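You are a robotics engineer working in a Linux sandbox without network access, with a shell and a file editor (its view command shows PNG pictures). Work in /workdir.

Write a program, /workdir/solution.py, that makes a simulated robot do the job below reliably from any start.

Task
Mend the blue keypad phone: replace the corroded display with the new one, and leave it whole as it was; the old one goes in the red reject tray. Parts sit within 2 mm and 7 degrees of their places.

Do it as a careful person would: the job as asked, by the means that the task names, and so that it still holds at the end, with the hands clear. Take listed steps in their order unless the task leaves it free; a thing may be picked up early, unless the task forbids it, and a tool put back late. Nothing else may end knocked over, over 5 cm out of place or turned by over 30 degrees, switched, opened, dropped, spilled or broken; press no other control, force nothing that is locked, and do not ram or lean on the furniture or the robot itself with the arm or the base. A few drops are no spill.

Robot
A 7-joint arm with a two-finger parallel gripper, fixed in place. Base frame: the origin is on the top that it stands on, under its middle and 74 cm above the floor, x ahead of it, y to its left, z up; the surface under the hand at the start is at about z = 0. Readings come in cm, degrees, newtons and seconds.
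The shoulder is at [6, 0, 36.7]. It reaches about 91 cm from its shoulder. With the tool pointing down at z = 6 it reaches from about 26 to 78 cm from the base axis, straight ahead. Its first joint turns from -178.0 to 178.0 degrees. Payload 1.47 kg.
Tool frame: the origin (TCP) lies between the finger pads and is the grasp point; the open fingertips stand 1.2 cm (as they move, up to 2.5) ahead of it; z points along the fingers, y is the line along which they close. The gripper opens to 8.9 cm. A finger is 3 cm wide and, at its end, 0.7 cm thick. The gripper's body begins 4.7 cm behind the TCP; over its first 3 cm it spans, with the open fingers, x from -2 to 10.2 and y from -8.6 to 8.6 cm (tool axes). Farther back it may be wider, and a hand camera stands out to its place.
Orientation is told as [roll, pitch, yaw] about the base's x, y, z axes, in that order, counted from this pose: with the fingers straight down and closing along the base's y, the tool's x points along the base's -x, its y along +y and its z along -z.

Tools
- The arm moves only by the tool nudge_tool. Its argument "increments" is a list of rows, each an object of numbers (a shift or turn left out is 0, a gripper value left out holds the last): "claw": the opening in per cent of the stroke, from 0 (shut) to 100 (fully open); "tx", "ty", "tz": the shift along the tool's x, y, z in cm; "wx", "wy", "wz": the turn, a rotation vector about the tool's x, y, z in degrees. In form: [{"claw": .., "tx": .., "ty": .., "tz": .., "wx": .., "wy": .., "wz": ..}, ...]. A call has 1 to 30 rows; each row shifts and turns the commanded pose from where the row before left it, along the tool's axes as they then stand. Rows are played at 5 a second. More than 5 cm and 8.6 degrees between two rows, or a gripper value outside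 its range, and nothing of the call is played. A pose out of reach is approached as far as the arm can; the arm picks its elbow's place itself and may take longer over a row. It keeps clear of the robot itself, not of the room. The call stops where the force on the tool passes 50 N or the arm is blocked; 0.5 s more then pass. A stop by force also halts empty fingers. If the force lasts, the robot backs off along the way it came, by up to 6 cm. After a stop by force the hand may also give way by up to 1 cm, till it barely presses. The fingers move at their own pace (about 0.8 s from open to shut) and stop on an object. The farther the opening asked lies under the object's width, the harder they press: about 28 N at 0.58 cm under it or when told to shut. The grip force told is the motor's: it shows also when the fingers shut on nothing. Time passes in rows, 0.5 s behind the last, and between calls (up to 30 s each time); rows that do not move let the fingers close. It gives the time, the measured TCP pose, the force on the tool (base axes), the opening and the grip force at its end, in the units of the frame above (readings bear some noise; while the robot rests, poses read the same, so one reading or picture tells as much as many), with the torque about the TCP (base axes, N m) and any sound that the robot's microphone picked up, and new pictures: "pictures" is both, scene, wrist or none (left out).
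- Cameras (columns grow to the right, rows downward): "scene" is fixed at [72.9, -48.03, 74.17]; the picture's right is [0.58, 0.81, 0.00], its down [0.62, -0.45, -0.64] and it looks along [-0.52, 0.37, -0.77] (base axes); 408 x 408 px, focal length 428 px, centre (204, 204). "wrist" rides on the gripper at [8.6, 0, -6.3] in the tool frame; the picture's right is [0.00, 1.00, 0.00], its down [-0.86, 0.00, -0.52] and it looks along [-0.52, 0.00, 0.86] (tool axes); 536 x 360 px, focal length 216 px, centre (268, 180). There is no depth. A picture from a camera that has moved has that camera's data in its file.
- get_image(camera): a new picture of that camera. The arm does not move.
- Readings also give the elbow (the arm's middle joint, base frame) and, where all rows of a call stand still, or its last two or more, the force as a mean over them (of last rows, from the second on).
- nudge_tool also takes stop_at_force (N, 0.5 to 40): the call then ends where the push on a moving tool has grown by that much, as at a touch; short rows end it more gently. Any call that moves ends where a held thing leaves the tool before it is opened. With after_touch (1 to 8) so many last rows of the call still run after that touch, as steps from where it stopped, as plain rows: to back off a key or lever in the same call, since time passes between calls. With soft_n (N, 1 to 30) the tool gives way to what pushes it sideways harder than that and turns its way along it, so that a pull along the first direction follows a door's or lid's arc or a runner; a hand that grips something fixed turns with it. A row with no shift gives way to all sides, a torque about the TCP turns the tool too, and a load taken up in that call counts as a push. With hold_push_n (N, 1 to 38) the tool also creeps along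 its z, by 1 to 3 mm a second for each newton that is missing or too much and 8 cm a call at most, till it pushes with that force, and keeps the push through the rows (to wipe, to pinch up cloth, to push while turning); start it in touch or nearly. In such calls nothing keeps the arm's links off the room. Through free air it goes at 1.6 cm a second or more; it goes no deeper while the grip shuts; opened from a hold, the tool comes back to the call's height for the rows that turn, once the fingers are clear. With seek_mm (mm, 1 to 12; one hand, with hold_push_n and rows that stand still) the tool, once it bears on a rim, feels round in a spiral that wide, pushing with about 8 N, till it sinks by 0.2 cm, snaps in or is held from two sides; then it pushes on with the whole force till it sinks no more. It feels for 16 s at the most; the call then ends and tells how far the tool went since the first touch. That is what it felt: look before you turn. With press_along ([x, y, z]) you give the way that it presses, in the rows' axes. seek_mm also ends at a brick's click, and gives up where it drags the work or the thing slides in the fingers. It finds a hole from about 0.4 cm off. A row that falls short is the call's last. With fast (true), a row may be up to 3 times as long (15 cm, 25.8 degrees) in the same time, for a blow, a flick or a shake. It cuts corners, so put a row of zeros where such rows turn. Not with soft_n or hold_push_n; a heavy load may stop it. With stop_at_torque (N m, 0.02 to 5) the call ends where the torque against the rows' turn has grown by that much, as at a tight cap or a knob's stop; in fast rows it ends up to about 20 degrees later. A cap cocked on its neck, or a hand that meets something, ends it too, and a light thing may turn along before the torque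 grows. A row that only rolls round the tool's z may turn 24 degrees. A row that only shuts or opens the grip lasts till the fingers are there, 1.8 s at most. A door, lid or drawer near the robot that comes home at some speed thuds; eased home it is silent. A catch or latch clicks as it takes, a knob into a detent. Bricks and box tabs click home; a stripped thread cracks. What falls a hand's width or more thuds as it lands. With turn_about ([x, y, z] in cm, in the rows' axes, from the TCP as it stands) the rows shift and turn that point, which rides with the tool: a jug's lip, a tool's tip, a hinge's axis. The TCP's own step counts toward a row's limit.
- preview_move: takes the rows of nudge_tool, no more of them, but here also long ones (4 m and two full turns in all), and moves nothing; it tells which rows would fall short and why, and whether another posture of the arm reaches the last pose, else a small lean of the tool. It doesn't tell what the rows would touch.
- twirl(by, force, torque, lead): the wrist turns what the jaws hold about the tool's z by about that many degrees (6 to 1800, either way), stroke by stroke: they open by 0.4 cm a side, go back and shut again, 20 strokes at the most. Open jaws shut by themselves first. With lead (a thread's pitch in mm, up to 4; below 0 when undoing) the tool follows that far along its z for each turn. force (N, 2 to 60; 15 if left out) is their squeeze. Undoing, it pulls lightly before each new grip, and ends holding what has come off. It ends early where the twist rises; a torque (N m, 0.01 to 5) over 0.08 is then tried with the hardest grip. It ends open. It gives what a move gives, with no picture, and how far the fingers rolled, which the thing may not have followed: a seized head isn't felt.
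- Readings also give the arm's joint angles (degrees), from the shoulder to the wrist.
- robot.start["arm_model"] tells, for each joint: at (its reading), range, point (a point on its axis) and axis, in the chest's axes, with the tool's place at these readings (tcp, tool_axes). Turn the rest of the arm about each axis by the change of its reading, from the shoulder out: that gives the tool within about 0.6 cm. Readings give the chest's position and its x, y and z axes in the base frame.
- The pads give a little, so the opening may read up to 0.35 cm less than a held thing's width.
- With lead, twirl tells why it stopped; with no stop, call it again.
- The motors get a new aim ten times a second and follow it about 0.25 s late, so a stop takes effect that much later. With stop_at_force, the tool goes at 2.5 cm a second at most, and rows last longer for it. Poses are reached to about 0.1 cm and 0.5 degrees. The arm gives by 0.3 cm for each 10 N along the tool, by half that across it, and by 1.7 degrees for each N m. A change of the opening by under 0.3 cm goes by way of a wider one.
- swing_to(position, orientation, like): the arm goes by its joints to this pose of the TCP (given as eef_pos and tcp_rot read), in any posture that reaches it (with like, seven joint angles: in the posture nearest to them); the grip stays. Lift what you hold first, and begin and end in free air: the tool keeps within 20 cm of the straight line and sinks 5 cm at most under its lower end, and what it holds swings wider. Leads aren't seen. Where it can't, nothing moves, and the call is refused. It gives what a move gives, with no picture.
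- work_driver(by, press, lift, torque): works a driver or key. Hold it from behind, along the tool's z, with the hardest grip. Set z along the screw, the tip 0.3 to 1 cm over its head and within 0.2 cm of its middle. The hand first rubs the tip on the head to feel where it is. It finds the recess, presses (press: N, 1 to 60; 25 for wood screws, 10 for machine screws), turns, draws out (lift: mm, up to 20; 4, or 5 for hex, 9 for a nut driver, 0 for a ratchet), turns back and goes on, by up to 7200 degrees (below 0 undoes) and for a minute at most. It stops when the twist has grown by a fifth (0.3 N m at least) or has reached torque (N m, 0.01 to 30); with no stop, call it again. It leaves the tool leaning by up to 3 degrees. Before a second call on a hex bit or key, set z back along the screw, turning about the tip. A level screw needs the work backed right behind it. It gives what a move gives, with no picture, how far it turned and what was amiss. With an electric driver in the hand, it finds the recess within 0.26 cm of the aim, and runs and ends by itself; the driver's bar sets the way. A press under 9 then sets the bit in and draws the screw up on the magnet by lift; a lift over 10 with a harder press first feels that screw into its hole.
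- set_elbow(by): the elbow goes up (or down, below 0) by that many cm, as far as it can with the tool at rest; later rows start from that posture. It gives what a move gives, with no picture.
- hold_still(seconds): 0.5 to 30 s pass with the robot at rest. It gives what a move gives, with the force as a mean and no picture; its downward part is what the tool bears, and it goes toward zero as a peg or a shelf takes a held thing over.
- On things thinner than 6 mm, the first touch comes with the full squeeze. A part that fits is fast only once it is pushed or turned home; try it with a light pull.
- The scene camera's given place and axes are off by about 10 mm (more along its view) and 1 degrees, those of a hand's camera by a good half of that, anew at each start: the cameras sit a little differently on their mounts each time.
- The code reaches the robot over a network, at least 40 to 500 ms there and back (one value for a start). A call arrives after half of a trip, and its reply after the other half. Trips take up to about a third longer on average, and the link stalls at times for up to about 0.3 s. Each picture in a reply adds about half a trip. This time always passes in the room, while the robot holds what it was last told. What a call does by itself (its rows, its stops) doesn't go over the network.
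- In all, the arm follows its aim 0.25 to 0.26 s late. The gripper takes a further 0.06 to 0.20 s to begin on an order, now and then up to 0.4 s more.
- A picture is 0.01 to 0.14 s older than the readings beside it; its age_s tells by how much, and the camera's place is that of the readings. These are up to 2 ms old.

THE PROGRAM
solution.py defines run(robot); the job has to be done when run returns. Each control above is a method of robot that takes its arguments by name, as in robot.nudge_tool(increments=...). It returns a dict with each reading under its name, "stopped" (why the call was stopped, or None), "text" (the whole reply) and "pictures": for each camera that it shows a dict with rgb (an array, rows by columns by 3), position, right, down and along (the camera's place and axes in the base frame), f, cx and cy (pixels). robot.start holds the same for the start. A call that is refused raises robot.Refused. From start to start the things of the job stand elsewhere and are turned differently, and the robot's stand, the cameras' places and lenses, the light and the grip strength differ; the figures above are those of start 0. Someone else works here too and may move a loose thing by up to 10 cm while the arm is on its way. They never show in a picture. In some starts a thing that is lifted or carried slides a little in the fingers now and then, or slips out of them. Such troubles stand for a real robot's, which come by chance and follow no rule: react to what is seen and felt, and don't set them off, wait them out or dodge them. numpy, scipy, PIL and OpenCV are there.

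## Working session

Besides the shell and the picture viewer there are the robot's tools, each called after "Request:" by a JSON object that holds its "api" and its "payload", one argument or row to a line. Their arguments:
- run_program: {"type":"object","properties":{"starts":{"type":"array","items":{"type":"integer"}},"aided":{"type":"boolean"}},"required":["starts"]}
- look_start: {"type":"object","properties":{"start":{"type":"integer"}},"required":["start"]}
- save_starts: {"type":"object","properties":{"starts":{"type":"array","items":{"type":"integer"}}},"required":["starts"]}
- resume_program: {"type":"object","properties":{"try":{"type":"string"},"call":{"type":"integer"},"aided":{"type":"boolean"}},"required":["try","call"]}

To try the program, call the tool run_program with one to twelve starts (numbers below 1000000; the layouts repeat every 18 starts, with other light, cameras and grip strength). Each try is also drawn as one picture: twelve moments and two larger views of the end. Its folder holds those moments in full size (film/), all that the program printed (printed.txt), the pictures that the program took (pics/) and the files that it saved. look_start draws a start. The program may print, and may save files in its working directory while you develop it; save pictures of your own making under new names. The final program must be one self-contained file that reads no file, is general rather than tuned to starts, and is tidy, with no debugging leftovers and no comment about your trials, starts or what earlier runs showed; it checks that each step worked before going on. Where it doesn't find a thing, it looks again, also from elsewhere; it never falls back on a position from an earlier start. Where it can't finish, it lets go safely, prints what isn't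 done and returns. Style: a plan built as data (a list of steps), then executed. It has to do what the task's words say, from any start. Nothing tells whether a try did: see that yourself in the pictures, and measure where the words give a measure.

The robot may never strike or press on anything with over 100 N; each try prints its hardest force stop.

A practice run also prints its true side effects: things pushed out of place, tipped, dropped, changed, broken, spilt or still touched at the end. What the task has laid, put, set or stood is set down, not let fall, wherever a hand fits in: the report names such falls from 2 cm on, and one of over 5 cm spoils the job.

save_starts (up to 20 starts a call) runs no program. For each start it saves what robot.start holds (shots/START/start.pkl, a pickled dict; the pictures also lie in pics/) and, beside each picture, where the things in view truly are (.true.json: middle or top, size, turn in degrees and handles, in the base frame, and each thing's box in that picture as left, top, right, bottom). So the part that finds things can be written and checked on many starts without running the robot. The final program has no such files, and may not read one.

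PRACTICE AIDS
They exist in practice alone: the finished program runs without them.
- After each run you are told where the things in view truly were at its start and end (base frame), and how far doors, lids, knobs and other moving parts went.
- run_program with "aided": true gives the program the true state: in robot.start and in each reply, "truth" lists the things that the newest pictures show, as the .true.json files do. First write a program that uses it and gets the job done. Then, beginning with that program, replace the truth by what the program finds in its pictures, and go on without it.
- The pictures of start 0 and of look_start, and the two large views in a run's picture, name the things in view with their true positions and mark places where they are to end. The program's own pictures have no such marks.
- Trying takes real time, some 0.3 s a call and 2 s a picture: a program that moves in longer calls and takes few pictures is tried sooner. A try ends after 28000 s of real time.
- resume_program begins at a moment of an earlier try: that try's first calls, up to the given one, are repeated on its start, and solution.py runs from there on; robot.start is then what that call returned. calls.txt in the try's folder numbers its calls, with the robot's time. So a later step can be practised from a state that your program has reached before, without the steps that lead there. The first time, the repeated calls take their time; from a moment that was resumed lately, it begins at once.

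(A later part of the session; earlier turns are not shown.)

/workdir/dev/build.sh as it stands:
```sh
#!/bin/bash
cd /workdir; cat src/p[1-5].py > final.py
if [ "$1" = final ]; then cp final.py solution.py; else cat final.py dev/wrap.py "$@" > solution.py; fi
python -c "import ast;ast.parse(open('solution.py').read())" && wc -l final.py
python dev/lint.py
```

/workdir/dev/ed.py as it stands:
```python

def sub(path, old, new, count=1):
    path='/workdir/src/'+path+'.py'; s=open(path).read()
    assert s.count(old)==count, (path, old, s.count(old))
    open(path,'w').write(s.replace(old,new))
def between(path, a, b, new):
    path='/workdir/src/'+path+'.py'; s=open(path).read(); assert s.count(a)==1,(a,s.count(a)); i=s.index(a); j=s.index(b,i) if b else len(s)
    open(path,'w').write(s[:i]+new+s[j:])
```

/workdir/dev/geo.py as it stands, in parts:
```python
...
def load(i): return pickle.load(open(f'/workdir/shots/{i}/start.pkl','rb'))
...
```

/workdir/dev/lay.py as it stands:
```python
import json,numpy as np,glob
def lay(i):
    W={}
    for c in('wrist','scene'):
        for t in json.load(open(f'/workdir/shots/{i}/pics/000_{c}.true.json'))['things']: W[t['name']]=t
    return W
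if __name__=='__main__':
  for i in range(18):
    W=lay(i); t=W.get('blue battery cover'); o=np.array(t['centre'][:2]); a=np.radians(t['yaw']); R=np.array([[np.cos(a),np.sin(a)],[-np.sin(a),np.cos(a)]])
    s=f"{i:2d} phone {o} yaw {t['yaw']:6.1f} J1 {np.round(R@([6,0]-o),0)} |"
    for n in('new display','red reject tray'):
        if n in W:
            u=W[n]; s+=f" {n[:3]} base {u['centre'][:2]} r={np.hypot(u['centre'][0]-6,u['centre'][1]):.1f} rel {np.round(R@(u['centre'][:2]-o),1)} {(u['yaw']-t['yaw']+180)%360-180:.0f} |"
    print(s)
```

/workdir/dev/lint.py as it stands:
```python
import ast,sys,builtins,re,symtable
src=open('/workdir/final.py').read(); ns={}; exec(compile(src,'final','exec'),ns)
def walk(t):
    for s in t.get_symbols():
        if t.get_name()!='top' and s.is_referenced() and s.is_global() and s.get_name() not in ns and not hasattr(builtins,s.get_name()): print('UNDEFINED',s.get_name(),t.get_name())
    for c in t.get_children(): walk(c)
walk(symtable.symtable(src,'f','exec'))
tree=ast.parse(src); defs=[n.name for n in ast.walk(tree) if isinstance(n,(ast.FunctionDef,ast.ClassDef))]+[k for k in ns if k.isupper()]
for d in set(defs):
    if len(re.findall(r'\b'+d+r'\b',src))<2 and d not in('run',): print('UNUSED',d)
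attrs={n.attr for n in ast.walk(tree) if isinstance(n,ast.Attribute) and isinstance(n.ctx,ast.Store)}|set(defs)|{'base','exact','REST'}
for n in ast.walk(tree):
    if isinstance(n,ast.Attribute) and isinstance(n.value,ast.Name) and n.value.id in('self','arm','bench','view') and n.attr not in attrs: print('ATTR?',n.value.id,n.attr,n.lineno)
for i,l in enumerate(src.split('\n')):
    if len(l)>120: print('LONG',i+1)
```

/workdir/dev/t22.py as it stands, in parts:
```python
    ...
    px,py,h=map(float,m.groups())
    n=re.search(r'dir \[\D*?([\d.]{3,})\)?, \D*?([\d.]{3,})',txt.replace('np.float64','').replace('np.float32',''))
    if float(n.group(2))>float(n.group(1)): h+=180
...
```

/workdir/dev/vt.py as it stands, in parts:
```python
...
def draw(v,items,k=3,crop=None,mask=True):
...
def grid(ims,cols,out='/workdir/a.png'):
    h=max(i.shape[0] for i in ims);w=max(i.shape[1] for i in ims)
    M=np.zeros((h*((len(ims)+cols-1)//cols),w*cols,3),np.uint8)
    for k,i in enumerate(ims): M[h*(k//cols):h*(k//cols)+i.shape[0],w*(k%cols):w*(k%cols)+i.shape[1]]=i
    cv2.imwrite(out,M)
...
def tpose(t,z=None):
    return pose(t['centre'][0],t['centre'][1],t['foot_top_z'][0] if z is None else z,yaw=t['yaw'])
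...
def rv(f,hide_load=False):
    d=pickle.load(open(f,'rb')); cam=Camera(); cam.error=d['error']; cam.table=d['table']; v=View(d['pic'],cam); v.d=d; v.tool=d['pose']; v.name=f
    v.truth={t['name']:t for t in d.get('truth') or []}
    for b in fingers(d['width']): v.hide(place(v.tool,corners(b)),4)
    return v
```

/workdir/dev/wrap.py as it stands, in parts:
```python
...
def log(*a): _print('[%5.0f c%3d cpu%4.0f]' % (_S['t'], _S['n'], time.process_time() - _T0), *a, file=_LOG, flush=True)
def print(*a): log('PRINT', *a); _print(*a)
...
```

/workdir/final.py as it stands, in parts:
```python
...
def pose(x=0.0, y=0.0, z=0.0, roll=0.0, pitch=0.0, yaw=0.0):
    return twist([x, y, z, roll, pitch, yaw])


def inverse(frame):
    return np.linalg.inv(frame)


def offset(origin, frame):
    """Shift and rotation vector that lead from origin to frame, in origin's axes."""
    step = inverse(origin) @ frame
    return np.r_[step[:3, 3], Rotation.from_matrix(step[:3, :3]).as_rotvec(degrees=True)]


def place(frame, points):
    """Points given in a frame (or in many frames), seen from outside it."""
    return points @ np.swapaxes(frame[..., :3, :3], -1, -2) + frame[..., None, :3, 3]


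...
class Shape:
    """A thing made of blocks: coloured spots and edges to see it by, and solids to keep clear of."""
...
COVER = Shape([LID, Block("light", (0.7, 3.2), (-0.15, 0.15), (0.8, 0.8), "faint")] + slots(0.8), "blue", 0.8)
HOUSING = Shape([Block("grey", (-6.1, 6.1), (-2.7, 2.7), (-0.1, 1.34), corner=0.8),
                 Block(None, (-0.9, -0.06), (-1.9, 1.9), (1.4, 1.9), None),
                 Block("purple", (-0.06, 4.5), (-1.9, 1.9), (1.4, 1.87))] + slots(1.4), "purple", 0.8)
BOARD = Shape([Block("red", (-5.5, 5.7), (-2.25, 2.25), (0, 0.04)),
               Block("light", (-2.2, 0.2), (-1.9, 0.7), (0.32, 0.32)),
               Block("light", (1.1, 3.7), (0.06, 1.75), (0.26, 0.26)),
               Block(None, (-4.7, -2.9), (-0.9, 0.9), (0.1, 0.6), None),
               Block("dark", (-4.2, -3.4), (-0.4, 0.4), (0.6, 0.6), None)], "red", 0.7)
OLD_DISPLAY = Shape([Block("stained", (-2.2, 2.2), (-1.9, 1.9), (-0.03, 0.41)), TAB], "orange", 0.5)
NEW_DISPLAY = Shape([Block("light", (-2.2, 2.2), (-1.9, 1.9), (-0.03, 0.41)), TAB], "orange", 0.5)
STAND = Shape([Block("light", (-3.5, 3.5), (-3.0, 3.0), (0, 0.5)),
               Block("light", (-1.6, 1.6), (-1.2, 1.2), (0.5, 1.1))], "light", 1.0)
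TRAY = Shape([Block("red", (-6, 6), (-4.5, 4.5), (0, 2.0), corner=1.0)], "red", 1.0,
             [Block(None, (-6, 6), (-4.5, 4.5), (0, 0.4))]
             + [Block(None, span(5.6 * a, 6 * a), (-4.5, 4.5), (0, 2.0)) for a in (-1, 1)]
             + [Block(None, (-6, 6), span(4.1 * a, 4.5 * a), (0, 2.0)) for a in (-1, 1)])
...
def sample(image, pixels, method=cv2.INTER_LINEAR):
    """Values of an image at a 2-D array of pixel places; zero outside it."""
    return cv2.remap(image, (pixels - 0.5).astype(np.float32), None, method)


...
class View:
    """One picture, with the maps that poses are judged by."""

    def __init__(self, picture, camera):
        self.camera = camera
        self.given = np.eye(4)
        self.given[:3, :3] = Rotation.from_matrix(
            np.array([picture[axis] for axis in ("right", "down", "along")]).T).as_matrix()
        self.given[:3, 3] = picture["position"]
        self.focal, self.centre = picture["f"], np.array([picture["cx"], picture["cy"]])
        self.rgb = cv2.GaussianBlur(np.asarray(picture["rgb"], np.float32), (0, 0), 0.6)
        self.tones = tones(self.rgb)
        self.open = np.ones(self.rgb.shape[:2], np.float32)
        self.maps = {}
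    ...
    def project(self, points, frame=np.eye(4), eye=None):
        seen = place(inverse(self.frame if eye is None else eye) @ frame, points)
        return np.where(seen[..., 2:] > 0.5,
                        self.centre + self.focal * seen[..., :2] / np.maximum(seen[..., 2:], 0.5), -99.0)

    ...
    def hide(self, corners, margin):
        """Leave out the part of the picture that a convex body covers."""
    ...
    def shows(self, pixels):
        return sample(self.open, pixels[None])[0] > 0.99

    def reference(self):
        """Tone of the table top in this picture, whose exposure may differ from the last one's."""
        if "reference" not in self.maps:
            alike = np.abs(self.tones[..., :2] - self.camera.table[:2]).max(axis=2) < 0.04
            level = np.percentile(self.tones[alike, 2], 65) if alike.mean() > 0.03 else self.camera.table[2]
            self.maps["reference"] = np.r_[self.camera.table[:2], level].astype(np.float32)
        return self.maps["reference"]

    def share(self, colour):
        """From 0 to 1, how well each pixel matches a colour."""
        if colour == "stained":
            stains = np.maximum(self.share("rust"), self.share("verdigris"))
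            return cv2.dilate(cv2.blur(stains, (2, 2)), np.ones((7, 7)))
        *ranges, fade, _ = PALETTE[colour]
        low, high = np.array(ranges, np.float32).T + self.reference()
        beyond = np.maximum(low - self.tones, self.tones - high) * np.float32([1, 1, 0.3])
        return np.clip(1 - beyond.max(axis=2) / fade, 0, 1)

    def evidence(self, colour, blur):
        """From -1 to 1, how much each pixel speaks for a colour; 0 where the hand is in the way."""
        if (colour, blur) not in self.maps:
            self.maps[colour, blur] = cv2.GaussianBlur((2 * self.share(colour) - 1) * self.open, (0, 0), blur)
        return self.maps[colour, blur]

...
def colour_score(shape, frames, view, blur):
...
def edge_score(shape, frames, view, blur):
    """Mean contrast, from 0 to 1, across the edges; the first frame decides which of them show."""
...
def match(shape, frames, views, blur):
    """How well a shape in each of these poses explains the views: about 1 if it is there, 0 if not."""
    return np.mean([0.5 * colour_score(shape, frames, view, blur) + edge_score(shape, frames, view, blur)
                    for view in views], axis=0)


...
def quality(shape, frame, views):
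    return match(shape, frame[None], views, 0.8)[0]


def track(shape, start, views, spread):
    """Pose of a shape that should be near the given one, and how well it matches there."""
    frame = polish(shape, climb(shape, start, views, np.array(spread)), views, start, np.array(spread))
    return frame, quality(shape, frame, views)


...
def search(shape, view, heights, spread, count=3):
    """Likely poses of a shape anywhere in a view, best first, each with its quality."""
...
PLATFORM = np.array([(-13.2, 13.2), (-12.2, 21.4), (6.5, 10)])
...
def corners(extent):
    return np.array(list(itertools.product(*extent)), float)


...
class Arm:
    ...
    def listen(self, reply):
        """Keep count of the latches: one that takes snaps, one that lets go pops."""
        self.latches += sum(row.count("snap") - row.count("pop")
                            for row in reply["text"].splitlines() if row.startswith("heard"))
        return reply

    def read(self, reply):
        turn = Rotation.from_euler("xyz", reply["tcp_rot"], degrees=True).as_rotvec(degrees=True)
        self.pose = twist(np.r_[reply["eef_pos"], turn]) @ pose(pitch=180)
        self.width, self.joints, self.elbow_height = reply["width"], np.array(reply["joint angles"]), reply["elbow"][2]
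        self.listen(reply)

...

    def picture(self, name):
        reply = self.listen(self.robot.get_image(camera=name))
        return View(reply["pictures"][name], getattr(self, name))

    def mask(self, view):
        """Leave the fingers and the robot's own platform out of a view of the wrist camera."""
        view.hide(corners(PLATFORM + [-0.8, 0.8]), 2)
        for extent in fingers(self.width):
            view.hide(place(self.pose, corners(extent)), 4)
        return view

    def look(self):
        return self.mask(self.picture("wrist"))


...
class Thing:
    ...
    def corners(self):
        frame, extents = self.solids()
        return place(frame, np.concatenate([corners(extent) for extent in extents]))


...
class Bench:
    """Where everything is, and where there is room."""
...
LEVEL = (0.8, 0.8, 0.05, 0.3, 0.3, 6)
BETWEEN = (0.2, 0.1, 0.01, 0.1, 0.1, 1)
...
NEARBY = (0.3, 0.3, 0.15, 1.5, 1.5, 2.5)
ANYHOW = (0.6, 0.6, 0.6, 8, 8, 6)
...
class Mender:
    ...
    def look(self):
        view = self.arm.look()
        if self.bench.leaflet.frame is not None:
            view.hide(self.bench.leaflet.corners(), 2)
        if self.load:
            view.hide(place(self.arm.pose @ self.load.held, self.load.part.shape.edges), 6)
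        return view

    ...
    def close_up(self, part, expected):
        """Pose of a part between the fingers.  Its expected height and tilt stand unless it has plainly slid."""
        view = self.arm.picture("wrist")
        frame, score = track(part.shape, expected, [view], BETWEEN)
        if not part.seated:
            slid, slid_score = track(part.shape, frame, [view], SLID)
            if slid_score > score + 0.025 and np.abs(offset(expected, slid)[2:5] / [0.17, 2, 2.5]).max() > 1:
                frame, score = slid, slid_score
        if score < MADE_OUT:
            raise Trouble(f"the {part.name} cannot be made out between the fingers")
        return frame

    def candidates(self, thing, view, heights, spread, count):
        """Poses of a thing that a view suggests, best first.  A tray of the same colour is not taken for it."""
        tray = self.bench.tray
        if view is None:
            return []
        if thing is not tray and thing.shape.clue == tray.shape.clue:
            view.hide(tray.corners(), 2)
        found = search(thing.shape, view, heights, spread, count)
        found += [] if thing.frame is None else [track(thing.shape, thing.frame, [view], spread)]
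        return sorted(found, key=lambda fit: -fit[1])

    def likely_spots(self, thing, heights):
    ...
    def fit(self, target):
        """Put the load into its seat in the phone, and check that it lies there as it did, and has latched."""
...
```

View /workdir/a.png

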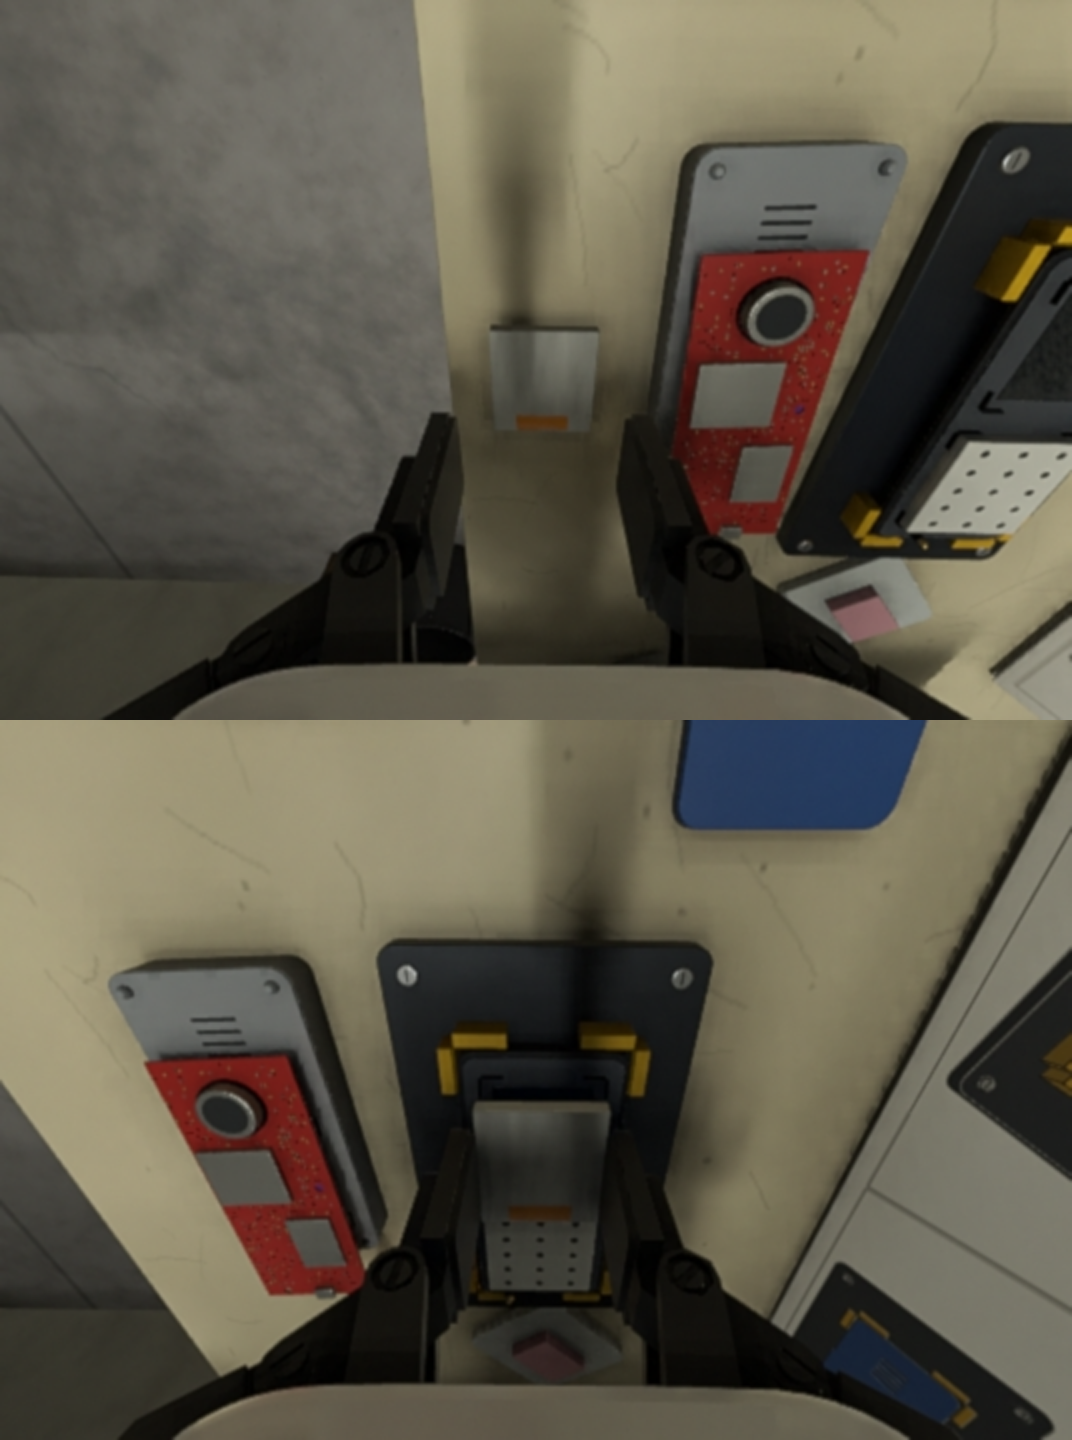

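```bash
cd /workdir/dev; cat > t44.py <<'EOF'
# scores of true poses in confirm views and close-ups, with a shade allowance
import re,os,collections
exec(open('/workdir/dev/vt.py').read())
SH={'blue battery cover':COVER,'grey inner housing':HOUSING,'red circuit board':BOARD,'corroded display':OLD_DISPLAY,'new display':NEW_DISPLAY,'red reject tray':TRAY}
R=collections.defaultdict(list)
for run in sorted(sum((glob.glob(f'/workdir/runs/{p}*') for p in ('046','047','052','054','055')),[])):
    L=open(run+'/log.txt').read().split('\n')
    for i,l in enumerate(L[:-4]):
        if 'picture wrist' not in l: continue
        k=int(re.match(r'\[\s*\d+ c\s*(\d+) cpu',l).group(1))
        m=re.search(r'track (.*?) 1 q ([-\d.]+) \((\S+) (\S+) (\S+) yaw (\S+) tilt ([\d.]+)\).*TRUE \((\S+) (\S+) (\S+) yaw',L[i+1])
        if not m or m.group(1) not in SH: continue
        g=[float(x) for x in m.groups()[1:]]
        if np.hypot(g[1]-g[6],g[2]-g[7])>.5: continue
        close='close_up' in L[i+2] or 'track' in L[i+2]
        R[m.group(1),close].append((g[0],run[14:],k))
for key in sorted(R):
    v=sorted(R[key]); seen=set(); low=[]
    for q,r,k in v:
        if r not in seen: seen.add(r); low.append('%.2f %s/%d'%(q,r[:3]+r[9:],k))
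    print(key,len(v),'median %.2f'%v[len(v)//2][0],low[:6])
pickle.dump(dict(R),open('/tmp/R.pkl','wb'))
EOF
python t44.py
```

```text
('blue battery cover', False) 207 median 1.04 ['0.86 047104/240', '0.90 046124/45', '0.90 047101/43', '0.90 047124/45', '0.90 055144/47', '0.91 055137/38']
('blue battery cover', True) 153 median 0.93 ['0.51 047104/227', '0.69 054131/214', '0.72 052122/235', '0.72 054129/218', '0.74 052113/218', '0.74 054115/243']
('corroded display', False) 105 median 1.08 ['0.68 046124/156', '0.71 055142/110', '0.79 055144/118', '0.84 046126/132', '0.84 047101/109', '0.85 047126/111']
('corroded display', True) 51 median 0.95 ['0.73 055143/137', '0.74 047104/101', '0.82 054131/108', '0.83 052115/106', '0.83 054115/96', '0.85 052113/104']
('grey inner housing', False) 201 median 0.96 ['0.77 055143/88', '0.78 046114/194', '0.79 052115/79', '0.79 054115/71', '0.79 054132/80', '0.81 04645/73']
('grey inner housing', True) 152 median 0.90 ['0.64 046124/554', '0.66 055145/196', '0.73 047126/210', '0.76 055143/95', '0.76 055147/226', '0.77 055144/204']
('new display', False) 242 median 1.00 ['0.63 054135/158', '0.68 052121/113', '0.69 054130/135', '0.70 055143/151', '0.74 054125/123', '0.75 055145/113']
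('new display', True) 158 median 0.92 ['0.28 055143/262', '0.61 046124/172', '0.62 052118/148', '0.73 04645/223', '0.74 047101/122', '0.74 047104/145']
('red circuit board', False) 218 median 1.10 ['0.89 046124/84', '0.95 047104/81', '0.96 046114/164', '0.96 047101/91', '0.97 054132/158', '0.97 055144/86']
('red circuit board', True) 196 median 1.02 ['0.67 047104/167', '0.68 054115/183', '0.69 052115/201', '0.76 054131/169', '0.80 052113/172', '0.80 055141/170']
('red reject tray', False) 51 median 0.77 ['0.68 046114/113', '0.68 052122/123', '0.69 052115/112', '0.71 055140/117', '0.71 055141/116', '0.72 054115/102']
```

```bash
cd /workdir/dev; cat > /tmp/e.py <<'EOF'
from ed import *
sub('p2','''    """One picture, with the maps that poses are judged by."""

    def __init__(self, picture, camera):
        self.camera = camera
''','''    """One picture, with the maps that poses are judged by.  Shade may make things that much darker in it."""

    def __init__(self, picture, camera, shade=0.0):
        self.camera, self.shade = camera, shade
''')
sub('p2','''        beyond = np.maximum(low - self.tones, self.tones - high)''','''        low[2] -= self.shade
        beyond = np.maximum(low - self.tones, self.tones - high)''')
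EOF
PYTHONPATH=. python /tmp/e.py; cat > t45.py <<'EOF'
import re,os,collections,random
exec(open('/workdir/dev/vt.py').read())
SH={'blue battery cover':COVER,'grey inner housing':HOUSING,'red circuit board':BOARD,'corroded display':OLD_DISPLAY,'new display':NEW_DISPLAY,'red reject tray':TRAY}
R=pickle.load(open('/tmp/R.pkl','rb')); random.seed(0); close=sys.argv[1]=='1'
for (name,c),v in sorted(R.items()):
    if c!=close: continue
    v=sorted(v); seen=set(); low=[]
    for x in v:
        if x[1] not in seen: seen.add(x[1]); low.append(x)
    sel=low[:6]+random.sample(v,8); sh=SH[name]
    for shade in ((0,.4,.8) if close else (0,.25,.5)):
        Q=[];E=[];D=[]
        for q,r,k in sel:
            w=rv(f'/workdir/runs/{r}/{k:03d}.pkl'); w.shade=shade
            if close: w.open[:]=1
            t=w.truth.get(name)
            if not t: continue
            T=tpose(t,t['foot_top_z'][0]+(0.1 if sh is HOUSING else 0)*0)
            spread=BETWEEN if close else NEARBY if sh is not TRAY else LEVEL
            F,s=track(sh,T@pose(.15,-.08),[w],spread); Q.append(s); E.append(offset(T,F)[:2])
            D.append(max(track(sh,T@pose(*d),[w],spread)[1] for d in ((-3,0),(0,3))))
        print(name[:14].ljust(14),shade,'q',np.array(Q[:6]),'med %.2f'%np.median(Q[6:]),'decoy med %.2f max %.2f'%(np.median(D),max(D)),'err',np.mean(E,0),np.std(E,0),flush=True)
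EOF
(timeout 560 python t45.py 1 > /tmp/o1 &  timeout 560 python t45.py 0 > /tmp/o0; wait); cat /tmp/o1; echo; cat /tmp/o0
```

```text
blue battery c 0 q [0.56 0.7  0.72 0.72 0.73 0.74] med 0.97 decoy med 0.49 max 0.58 err [-0.03  0.02] [0.06 0.06]
blue battery c 0.4 q [0.55 0.7  0.72 0.72 0.73 0.74] med 0.97 decoy med 0.49 max 0.58 err [-0.03  0.02] [0.06 0.06]
blue battery c 0.8 q [0.55 0.7  0.72 0.72 0.73 0.74] med 0.97 decoy med 0.49 max 0.58 err [-0.03  0.02] [0.06 0.06]
corroded displ 0 q [0.73 0.74 0.82 0.83 0.83 0.85] med 0.96 decoy med 0.06 max 0.13 err [-0.01 -0.03] [0.04 0.02]
corroded displ 0.4 q [0.92 0.74 0.82 0.83 0.83 0.85] med 0.96 decoy med 0.07 max 0.23 err [-0.01 -0.03] [0.04 0.02]
corroded displ 0.8 q [0.93 0.74 0.82 0.83 0.83 0.85] med 0.96 decoy med 0.07 max 0.21 err [-0.01 -0.03] [0.04 0.02]
grey inner hou 0 q [0.53 0.74 0.82 0.77 0.73 0.74] med 0.85 decoy med 0.24 max 0.32 err [0.02 0.  ] [0.11 0.06]
grey inner hou 0.4 q [0.72 0.81 0.91 0.89 0.8  0.83] med 0.94 decoy med 0.39 max 0.48 err [0.02 0.  ] [0.11 0.06]
grey inner hou 0.8 q [0.74 0.82 0.96 0.94 0.85 0.86] med 0.97 decoy med 0.45 max 0.49 err [ 0.02 -0.02] [0.11 0.06]
new display    0 q [0.29 0.59 0.61 0.73 0.74 0.74] med 0.97 decoy med -0.07 max 0.07 err [-0.01 -0.  ] [0.06 0.05]
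new display    0.4 q [0.76 0.83 0.89 0.9  0.93 0.76] med 0.99 decoy med -0.02 max 0.10 err [-0.01 -0.  ] [0.06 0.05]
new display    0.8 q [0.87 0.85 0.93 0.92 0.95 0.76] med 1.00 decoy med 0.02 max 0.19 err [-0.01 -0.  ] [0.06 0.05]
red circuit bo 0 q [0.66 0.69 0.69 0.76 0.8  0.8 ] med 1.01 decoy med 0.23 max 0.34 err [-0.12 -0.03] [0.06 0.06]
red circuit bo 0.4 q [0.66 0.69 0.69 0.76 0.8  0.8 ] med 1.01 decoy med 0.24 max 0.35 err [-0.12 -0.03] [0.06 0.06]
red circuit bo 0.8 q [0.66 0.69 0.69 0.76 0.8  0.8 ] med 1.01 decoy med 0.25 max 0.37 err [-0.12 -0.03] [0.06 0.06]

blue battery c 0 q [0.86 0.9  0.91 0.91 0.91 0.93] med 1.05 decoy med 0.51 max 0.62 err [ 0.02 -0.  ] [0.09 0.04]
blue battery c 0.25 q [0.86 0.9  0.91 0.91 0.91 0.93] med 1.05 decoy med 0.51 max 0.62 err [ 0.02 -0.  ] [0.09 0.04]
blue battery c 0.5 q [0.86 0.9  0.91 0.91 0.91 0.93] med 1.05 decoy med 0.51 max 0.62 err [ 0.02 -0.  ] [0.09 0.04]
corroded displ 0 q [0.82 0.9  0.96 1.04 0.99 1.03] med 1.08 decoy med 0.31 max 0.53 err [ 0.01 -0.02] [0.05 0.04]
corroded displ 0.25 q [0.82 0.9  0.96 1.04 0.99 1.03] med 1.08 decoy med 0.31 max 1.07 err [ 0.01 -0.02] [0.05 0.04]
corroded displ 0.5 q [0.82 0.9  0.96 1.04 0.99 1.03] med 1.08 decoy med 0.32 max 1.07 err [ 0.01 -0.02] [0.05 0.04]
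grey inner hou 0 q [0.77 0.78 0.78 0.78 0.79 0.81] med 0.96 decoy med 0.53 max 0.77 err [-0.    0.01] [0.05 0.04]
grey inner hou 0.25 q [0.85 0.89 0.87 0.87 0.89 0.92] med 1.00 decoy med 0.57 max 1.01 err [-0.    0.01] [0.05 0.04]
grey inner hou 0.5 q [0.92 0.9  0.87 0.87 0.89 0.98] med 1.00 decoy med 0.50 max 0.96 err [-0.    0.01] [0.05 0.04]
new display    0 q [0.86 0.68 0.54 0.7  0.74 0.75] med 0.99 decoy med 0.21 max 0.81 err [ 0.03 -0.01] [0.08 0.05]
new display    0.25 q [0.86 0.9  0.68 0.7  0.74 0.84] med 1.00 decoy med 0.29 max 0.90 err [ 0.03 -0.01] [0.08 0.05]
new display    0.5 q [0.86 0.9  0.7  0.7  0.74 0.85] med 1.00 decoy med 0.34 max 0.82 err [ 0.03 -0.01] [0.08 0.05]
red circuit bo 0 q [0.89 0.96 0.96 0.96 0.97 1.  ] med 1.11 decoy med 0.45 max 1.01 err [-0.09 -0.01] [0.08 0.06]
red circuit bo 0.25 q [0.97 0.96 1.03 0.98 1.04 1.  ] med 1.11 decoy med 0.48 max 1.01 err [-0.09 -0.01] [0.08 0.06]
red circuit bo 0.5 q [0.97 0.96 1.03 0.98 1.04 1.01] med 1.11 decoy med 0.44 max 0.90 err [-0.09 -0.01] [0.08 0.06]
red reject tra 0 q [0.7  0.61 0.66 0.66 0.63 0.67] med 0.71 decoy med 0.70 max 0.74 err [-0.15  0.  ] [0.17 0.05]
red reject tra 0.25 q [0.7  0.69 0.67 0.66 0.67 0.68] med 0.74 decoy med 0.71 max 0.76 err [-0.08 -0.  ] [0.18 0.05]
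red reject tra 0.5 q [0.7  0.61 0.66 0.73 0.69 0.69] med 0.74 decoy med 0.72 max 0.77 err [-0.12 -0.  ] [0.15 0.06]
```

```bash
cd /workdir/dev; cat > t46.py <<'EOF'
import re,glob,collections
R=collections.defaultdict(list)
for run in sorted(sum((glob.glob(f'/workdir/runs/{p}*') for p in ('046','047','052','054','055')),[])):
    L=open(run+'/log.txt').read().split('\n'); qs=[]
    for i,l in enumerate(L):
        m=re.search(r'track (.*?) 2 q ([-\d.]+)',l)
        if m: qs.append(float(m.group(2))); name=m.group(1)
        elif qs: R[name].append((max(qs),run[14:],'noted' in l)); qs=[]
for k,v in R.items(): print(k,len(v),sorted(v)[:7])
EOF
python t46.py; cat > v43.py <<'EOF'
exec(open('/workdir/dev/vt.py').read())
ims=[]
for r,k,name,sh in (('047_start104',227,'blue battery cover',COVER),('054_start131',214,'blue battery cover',COVER),('047_start104',167,'red circuit board',BOARD),('052_start122',123,'red reject tray',TRAY)):
    v=rv(f'/workdir/runs/{r}/{k}.pkl'); T=tpose(v.truth[name]); v.open[:]=1
    ims.append(draw(v,[],1,mask=False))
    px=v.project(sh.spots,T); t=sample(v.tones,px[None])[0]-v.reference()
    print(k,'ref',v.reference(),'cam table',v.camera.table)
    for col in np.unique(sh.colours):
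        tt=t[sh.colours==col]; print('  ',col,np.percentile(tt,[10,50,90],axis=0).round(2).tolist(), 'ev',sample(v.evidence(col,.8),px[None])[0][sh.colours==col].mean())
    print('  colour',colour_score(sh,T[None],v,.8),'edge',edge_score(sh,T[None],v,.8))
grid(ims,2)
EOF
python v43.py
```

```text
new display 71 [(0.6, '055_start143', False), (0.64, '055_start143', True), (0.78, '052_start115', True), (0.78, '052_start115', True), (0.78, '052_start116', True), (0.79, '052_start107', True), (0.8, '052_start105', True)]
red reject tray 52 [(0.95, '047_start124', True), (0.96, '046_start124', True), (1.0, '054_start130', True), (1.01, '046_start114', True), (1.01, '055_start142', True), (1.02, '047_start101', True), (1.04, '054_start134', True)]
red circuit board 3 [(0.54, '046_start124', False), (1.07, '046_start124', True), (1.11, '047_start45', True)]
blue battery cover 17 [(0.75, '047_start124', True), (0.79, '047_start124', True), (0.79, '047_start124', True), (0.79, '047_start124', True), (0.79, '047_start124', True), (0.79, '047_start124', True), (0.8, '047_start124', True)]
corroded display 3 [(0.99, '047_start109', True), (1.13, '052_start111', True), (1.15, '052_start111', True)]
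grey inner housing 1 [(0.88, '055_start143', True)]
227 ref [ 0.02 -0.18  5.06] cam table [ 0.02 -0.18  5.08]
   blue [[-0.42, 0.41, -1.07], [-0.2, 0.43, -0.84], [-0.18, 0.63, -0.74]] ev 0.2606295
   light [[-0.13, 0.27, -0.5], [-0.13, 0.28, -0.49], [-0.12, 0.28, -0.44]] ev -0.86768895
  colour [0.24] edge [0.38]
214 ref [ 0.07 -0.18  5.07] cam table [ 0.07 -0.18  4.94]
   blue [[-0.42, 0.41, -1.05], [-0.21, 0.45, -0.81], [-0.17, 0.64, -0.7]] ev 0.3056662
   light [[-0.13, 0.28, -0.63], [-0.13, 0.31, -0.48], [-0.13, 0.31, -0.44]] ev -0.8418617
  colour [0.28] edge [0.52]
167 ref [ 0.02 -0.18  5.05] cam table [ 0.02 -0.18  5.08]
   dark [[-0.08, 0.19, -1.35], [-0.08, 0.19, -1.35], [-0.08, 0.19, -1.35]] ev 1.0
   light [[-0.05, 0.14, 0.01], [-0.05, 0.14, 0.17], [-0.05, 0.15, 0.28]] ev 0.9999932
   red [[0.04, 0.08, -1.37], [0.24, 0.15, -0.78], [1.03, 0.17, -0.42]] ev -0.19668476
  colour [0.] edge [0.53]
123 ref [ 0.04 -0.18  5.  ] cam table [ 0.04 -0.18  4.97]
   red [[-0.01, -0.08, -1.73], [0.69, 0.04, -1.3], [1.04, 0.1, -0.77]] ev 0.1107124
  colour [0.11] edge [0.41]
```

View /workdir/a.png

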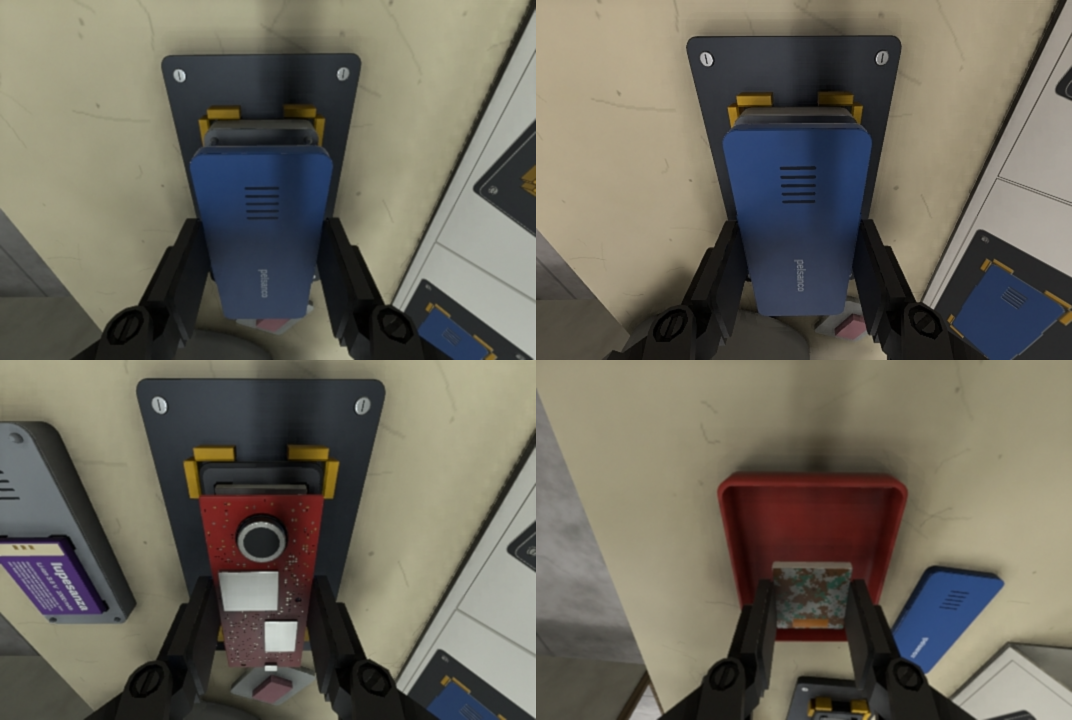

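```bash
cd /workdir/dev; cat > /tmp/e.py <<'EOF'
from ed import *
sub('p2','''    """One picture, with the maps that poses are judged by.  Shade may make things that much darker in it."""

    def __init__(self, picture, camera, shade=0.0):
        self.camera, self.shade = camera, shade
''','''    """One picture, with the maps that poses are judged by.  Its leeway, from 0 to 1, allows for shade and sheen."""

    def __init__(self, picture, camera, leeway=0.0):
        self.camera, self.leeway = camera, leeway
''')
sub('p2','''        low[2] -= self.shade
''','''        if colour != "table":
            low[2], fade = low[2] - 0.8 * self.leeway, fade * (1 + self.leeway)
''')
EOF
PYTHONPATH=. python /tmp/e.py; sed -i 's/w.shade=shade/w.leeway=shade/; s/((0,.4,.8) if close else (0,.25,.5))/((.5,1) if close else (.5,))/' t45.py
cat > t47.py <<'EOF'
import re,os,collections,random
exec(open('/workdir/dev/vt.py').read())
SH={'blue battery cover':COVER,'grey inner housing':HOUSING,'red circuit board':BOARD,'corroded display':OLD_DISPLAY,'new display':NEW_DISPLAY,'red reject tray':TRAY}
random.seed(1); V=[]
for run in sorted(sum((glob.glob(f'/workdir/runs/{p}*') for p in ('052','054','055')),[])):
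    L=open(run+'/log.txt').read().split('\n')
    for i,l in enumerate(L[:-4]):
        if 'picture wrist' in l and 'look_at' in L[i+1]: V.append(f"{run}/{int(re.match(r'.\s*\d+ c\s*(\d+) cpu',l).group(1)):03d}.pkl")
late=[f for f in V if int(f[-7:-4])>60]; sel=[f for f in V if '143' in f][:3]+random.sample(V,8)+random.sample(late,14)
for name in sys.argv[1].split(','):
    sh=SH[name]
    for lee in (0,.5):
        tq=[];fq=[]
        for f in sel:
            w=rv(f); w.leeway=lee; w.hide(corners(PLATFORM+[-.8,.8]),2); b=Bench()
            for n,th in (('leaflet',b.leaflet),('reject tray',b.tray)):
                th.frame=w.d['things'][n]
                if th.frame is not None and (th is b.leaflet or sh is BOARD): w.hide(th.corners(),2)
            t=w.truth.get(name); res=search(sh,w,(0,.6,1.3,2,2.7,3.5),ANYHOW,3)
            good=[q for F,q in res if t and np.linalg.norm(F[:2,3]-t['centre'][:2])<4]; bad=[q for F,q in res if not(t and np.linalg.norm(F[:2,3]-t['centre'][:2])<4)]
            if good: tq.append(max(good))
            if bad: fq.append(max(bad))
        print(name,lee,'true low',np.sort(tq)[:6],len(tq),'false high',np.sort(fq)[::-1][:7],flush=True)
EOF
( (timeout 570 python t45.py 1; timeout 200 python t45.py 0) > /tmp/o1 & timeout 570 python t47.py "new display,corroded display,grey inner housing,blue battery cover,red circuit board" > /tmp/o0; wait); cat /tmp/o1; echo; cat /tmp/o0
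```

```text
blue battery c 0.5 q [0.68 0.81 0.81 0.82 0.82 0.81] med 0.98 decoy med 0.52 max 0.60 err [-0.03  0.02] [0.06 0.06]
blue battery c 1 q [0.75 0.86 0.86 0.88 0.86 0.85] med 0.98 decoy med 0.56 max 0.63 err [-0.03  0.02] [0.06 0.06]
corroded displ 0.5 q [0.95 0.81 0.88 0.89 0.89 0.91] med 0.99 decoy med 0.10 max 0.27 err [-0.01 -0.03] [0.04 0.02]
corroded displ 1 q [0.97 0.87 0.93 0.94 0.93 0.95] med 1.02 decoy med 0.20 max 0.34 err [-0.01 -0.03] [0.04 0.02]
grey inner hou 0.5 q [0.72 0.82 0.92 0.89 0.81 0.84] med 0.95 decoy med 0.43 max 0.53 err [0.01 0.  ] [0.11 0.06]
grey inner hou 1 q [0.75 0.84 0.97 0.94 0.86 0.87] med 0.98 decoy med 0.51 max 0.57 err [0.02 0.  ] [0.11 0.06]
new display    0.5 q [0.81 0.85 0.92 0.92 0.96 0.83] med 1.02 decoy med 0.01 max 0.19 err [-0.01 -0.  ] [0.06 0.05]
new display    1 q [0.92 0.89 0.96 0.96 0.99 0.88] med 1.04 decoy med 0.07 max 0.26 err [-0.01 -0.  ] [0.06 0.05]
red circuit bo 0.5 q [0.73 0.76 0.77 0.84 0.86 0.88] med 1.04 decoy med 0.28 max 0.37 err [-0.12 -0.03] [0.06 0.06]
red circuit bo 1 q [0.8  0.82 0.83 0.9  0.91 0.93] med 1.05 decoy med 0.33 max 0.39 err [-0.12 -0.03] [0.06 0.06]
blue battery c 0.5 q [0.9  0.9  0.92 0.91 0.91 0.94] med 1.05 decoy med 0.52 max 0.62 err [ 0.02 -0.  ] [0.09 0.04]
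corroded displ 0.5 q [0.84 0.92 0.98 1.05 1.01 1.04] med 1.10 decoy med 0.36 max 0.72 err [ 0.01 -0.02] [0.05 0.04]
grey inner hou 0.5 q [0.91 0.9  0.87 0.88 0.9  0.98] med 1.00 decoy med 0.58 max 1.00 err [-0.    0.01] [0.05 0.04]
new display    0.5 q [0.91 0.92 0.71 0.76 0.79 0.87] med 1.02 decoy med 0.21 max 0.91 err [ 0.03 -0.01] [0.09 0.05]
red circuit bo 0.5 q [0.98 1.01 1.04 0.99 1.04 1.01] med 1.12 decoy med 0.45 max 0.72 err [-0.09 -0.01] [0.08 0.06]
red reject tra 0.5 q [0.71 0.62 0.68 0.74 0.7  0.69] med 0.74 decoy med 0.71 max 0.77 err [-0.14  0.  ] [0.16 0.06]

new display 0 true low [0.28 0.64 0.74 0.81 0.83 0.84] 17 false high [ 0.94  0.86  0.83  0.82 -0.  ]
new display 0.5 true low [0.74 0.81 0.84 0.86 0.87 0.87] 17 false high [0.93 0.89 0.86 0.85 0.62 0.56 0.53]
corroded display 0 true low [0.95 1.04 1.1  1.13] 4 false high [0.65 0.65 0.63 0.63 0.62 0.62 0.61]
corroded display 0.5 true low [0.96 1.04 1.12 1.14] 4 false high [0.73 0.67 0.65 0.65 0.65 0.64 0.64]
grey inner housing 0 true low [0.37 0.89 0.91 0.99] 4 false high [0.8  0.36]
grey inner housing 0.5 true low [0.42 0.57 0.96 0.97 1.  ] 5 false high [0.86 0.64 0.55 0.15]
blue battery cover 0 true low [0.66 0.69 0.71 0.72 0.73 0.73] 16 false high [1.03 0.99 0.88 0.83 0.79 0.79 0.77]
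```

```bash
cd /workdir/dev; cat > /tmp/e.py <<'EOF'
from ed import *
sub('p3','''    def picture(self, name):
        reply = self.listen(self.robot.get_image(camera=name))
        return View(reply["pictures"][name], getattr(self, name))
''','''    def picture(self, name, leeway=0.0):
        reply = self.listen(self.robot.get_image(camera=name))
        return View(reply["pictures"][name], getattr(self, name), leeway)
''')
sub('p3','''    def look(self):
        return self.mask(self.picture("wrist"))''','''    def look(self, leeway=0.0):
        return self.mask(self.picture("wrist", leeway))''')
sub('p5','''        view = self.arm.look()
        if self.bench.leaflet.frame''','''        view = self.arm.look(0.35)
        if self.bench.leaflet.frame''')
sub('p5','''view = self.arm.picture("wrist")''','''view = self.arm.picture("wrist", 1.0)''')
EOF
PYTHONPATH=. python /tmp/e.py
python - <<'EOF'
s=open('t47.py').read()
s=s.replace("for lee in (0,.5)","for lee in (0,.35)")
s=s.replace("good=[q for F,q in res if t and np.linalg.norm(F[:2,3]-t['centre'][:2])<4]; bad=[q for F,q in res if not(t and np.linalg.norm(F[:2,3]-t['centre'][:2])<4)]",
"""kn=[x for n,x in w.d['things'].items() if n in name and x is not None and n!='phone']; C=[np.array(t['centre'][:2])] if t else [x[:2,3] for x in kn]
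            if not C: continue
            ok=lambda F: np.linalg.norm(F[:2,3]-C[0])<7
            good=[q for F,q in res if t and ok(F)]; bad=[q for F,q in res if not ok(F)]
            if lee and bad and max(bad)>.6: print('   ',f[14:],[(round(q,2),place(inverse(w.d['things']['phone']),F[None,:3,3])[0].round()) for F,q in res if not ok(F)][:1])""")
open('t47.py','w').write(s)
EOF
(timeout 570 python t47.py "new display,grey inner housing,red circuit board" > /tmp/o1 & timeout 570 python t47.py "corroded display,blue battery cover" > /tmp/o0; wait); cat /tmp/o1 /tmp/o0 | sed 's/np.float64//g'
```

```text
new display 0 true low [0.28 0.64 0.74 0.81 0.83 0.84] 17 false high [0.94 0.86 0.83 0.82]
    054_start135/209.pkl [((0.85), array([-18.,  -5.,   0.]))]
    052_start111/125.pkl [((0.83), array([-0., -1.,  3.]))]
    054_start123/217.pkl [((0.84), array([-25.,  -1.,   1.]))]
    055_start143/406.pkl [((0.94), array([-23.,  -6.,   0.]))]
new display 0.35 true low [0.74 0.82 0.83 0.85 0.86 0.93] 16 false high [0.94 0.85 0.84 0.83 0.55 0.38 0.31]
grey inner housing 0 true low [0.35 0.89 0.91 0.99] 4 false high []
grey inner housing 0.35 true low [0.38 0.8  0.81 0.96 0.97 1.  ] 6 false high [0.43 0.37]
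red circuit board 0 true low [0.83 0.84 0.86 1.08 1.08 1.11] 9 false high [0.93 0.84 0.7  0.64 0.62 0.62 0.59]
    055_start143/040.pkl [((0.83), array([-20.,  -2.,   1.]))]
    052_start113/039.pkl [((0.68), array([-21.,  -4.,   0.]))]
    055_start139/048.pkl [((0.65), array([-21.,  -3.,   1.]))]
    054_start115/040.pkl [((0.71), array([-27.,  -0.,   2.]))]
    052_start112/073.pkl [((0.96), array([-22.,   8.,   1.]))]
    052_start112/070.pkl [((0.63), array([-24.,   0.,   1.]))]
    052_start112/073.pkl [((0.6), array([-25.,   7.,   0.]))]
red circuit board 0.35 true low [0.83 0.86 0.9  1.09 1.09 1.12] 9 false high [0.96 0.83 0.71 0.68 0.65 0.63 0.6 ]
corroded display 0 true low [0.94 1.01 1.11 1.13] 4 false high [0.69 0.65 0.63 0.63 0.6  0.57 0.57]
    055_start143/023.pkl [((0.65), array([13.,  1.,  1.]))]
    052_start111/029.pkl [((0.66), array([19.,  3., -1.]))]
    054_start134/030.pkl [((0.63), array([14.,  3.,  1.]))]
    054_start135/037.pkl [((0.64), array([16., 16.,  1.]))]
    055_start143/107.pkl [((0.67), array([14., -1.,  3.]))]
    054_start133/180.pkl [((0.78), array([-4.,  0.,  2.]))]
    054_start135/206.pkl [((0.67), array([-8., -7.,  0.]))]
    054_start133/125.pkl [((0.64), array([13.,  6.,  1.]))]
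    054_start135/152.pkl [((0.62), array([16., 16.,  1.]))]
corroded display 0.35 true low [0.96 1.04 1.1  1.12] 4 false high [0.78 0.67 0.67 0.66 0.65 0.64 0.64]
blue battery cover 0 true low [0.66 0.66 0.71 0.74 0.75 0.75] 18 false high [0.85 0.81 0.74 0.26]
    052_start113/039.pkl [((0.67), array([10., -2., -1.]))]
    052_start112/073.pkl [((0.8), array([9., 0., 1.]))]
    052_start112/070.pkl [((0.66), array([10., -1.,  1.]))]
    052_start112/073.pkl [((0.78), array([10.,  0.,  1.]))]
blue battery cover 0.35 true low [0.65 0.65 0.7  0.71 0.72 0.77] 18 false high [0.8  0.78 0.67 0.66 0.  ]
```

```bash
cd /workdir/dev; cat > t48.py <<'EOF'
import re,os,collections,random
exec(open('/workdir/dev/vt.py').read())
D=collections.defaultdict(list)
for run in sorted(sum((glob.glob(f'/workdir/runs/{p}*') for p in ('047','052','054','055')),[])):
    L=open(run+'/log.txt').read().split('\n')
    for i,l in enumerate(L[:-4]):
        if 'picture wrist' in l and 'look_at' in L[i+1]:
            f=f"{run}/{int(re.match(r'.\s*\d+ c\s*(\d+) cpu',l).group(1)):03d}.pkl"; w=rv(f); w.leeway=.35; w.hide(corners(PLATFORM+[-.8,.8]),2)
            for name in ('new display','corroded display'):
                t=w.truth.get(name)
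                if not t or t['tilt']>5: continue
                T=tpose(t)
                if w.shows(w.project(NEW_DISPLAY.spots,T)).mean()<.7: continue
                a,b=quality(NEW_DISPLAY,T,[w]),quality(OLD_DISPLAY,T,[w])
                if max(a,b)>.5: D[name].append((round(a-b,2),round(a,2),f[14:]))
for k,v in D.items(): v.sort(); print(k,len(v),v[:5],v[-5:])
EOF
python t48.py | sed 's/np.float64//g'
```

```text
new display 142 [((0.26), (0.74), '055_start143/107.pkl'), ((0.31), (0.8), '055_start147/044.pkl'), ((0.33), (0.53), '052_start121/044.pkl'), ((0.34), (0.77), '052_start107/076.pkl'), ((0.35), (0.72), '052_start116/042.pkl')] [((0.46), (1.06), '052_start112/052.pkl'), ((0.46), (1.07), '055_start142/027.pkl'), ((0.46), (1.17), '047_start45/220.pkl'), ((0.47), (1.13), '054_start130/030.pkl'), ((0.47), (1.15), '052_start112/041.pkl')]
corroded display 19 [((-0.31), (0.71), '055_start146/257.pkl'), ((-0.3), (0.76), '047_start45/165.pkl'), ((-0.3), (0.82), '055_start146/260.pkl'), ((-0.29), (0.76), '054_start135/209.pkl'), ((-0.29), (0.78), '055_start143/410.pkl')] [((-0.27), (0.87), '052_start111/152.pkl'), ((-0.27), (0.9), '052_start111/121.pkl'), ((-0.26), (0.86), '054_start135/318.pkl'), ((-0.26), (0.88), '052_start111/125.pkl'), ((-0.23), (0.85), '047_start45/175.pkl')]
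```

```bash
cd /workdir/dev; cat > /tmp/e.py <<'EOF'
from ed import *
sub('p1','''STAND = Shape(''','''LOOK_ALIKE = {OLD_DISPLAY: NEW_DISPLAY, NEW_DISPLAY: OLD_DISPLAY}
STAND = Shape(''')
sub('p5','''best first.  A tray of the same colour is not taken for it."""''','''best first.  Neither the tray nor a look-alike is taken for it."""''')
sub('p5','''        return sorted(found, key=lambda fit: -fit[1])
''','''        if thing.shape in LOOK_ALIKE:
            found = [(frame, score) for frame, score in found if score > quality(LOOK_ALIKE[thing.shape], frame, [view])]
        return sorted(found, key=lambda fit: -fit[1])
''')
sub('p5','''            found = [(frame, score) for frame, score in found if score > quality(LOOK_ALIKE[thing.shape], frame, [view])]
''','''            found = [fit for fit in found if fit[1] > quality(LOOK_ALIKE[thing.shape], fit[0], [view])]
''')
EOF
PYTHONPATH=. python /tmp/e.py; cd ..; dev/build.sh
```

```text
1655 final.py
```

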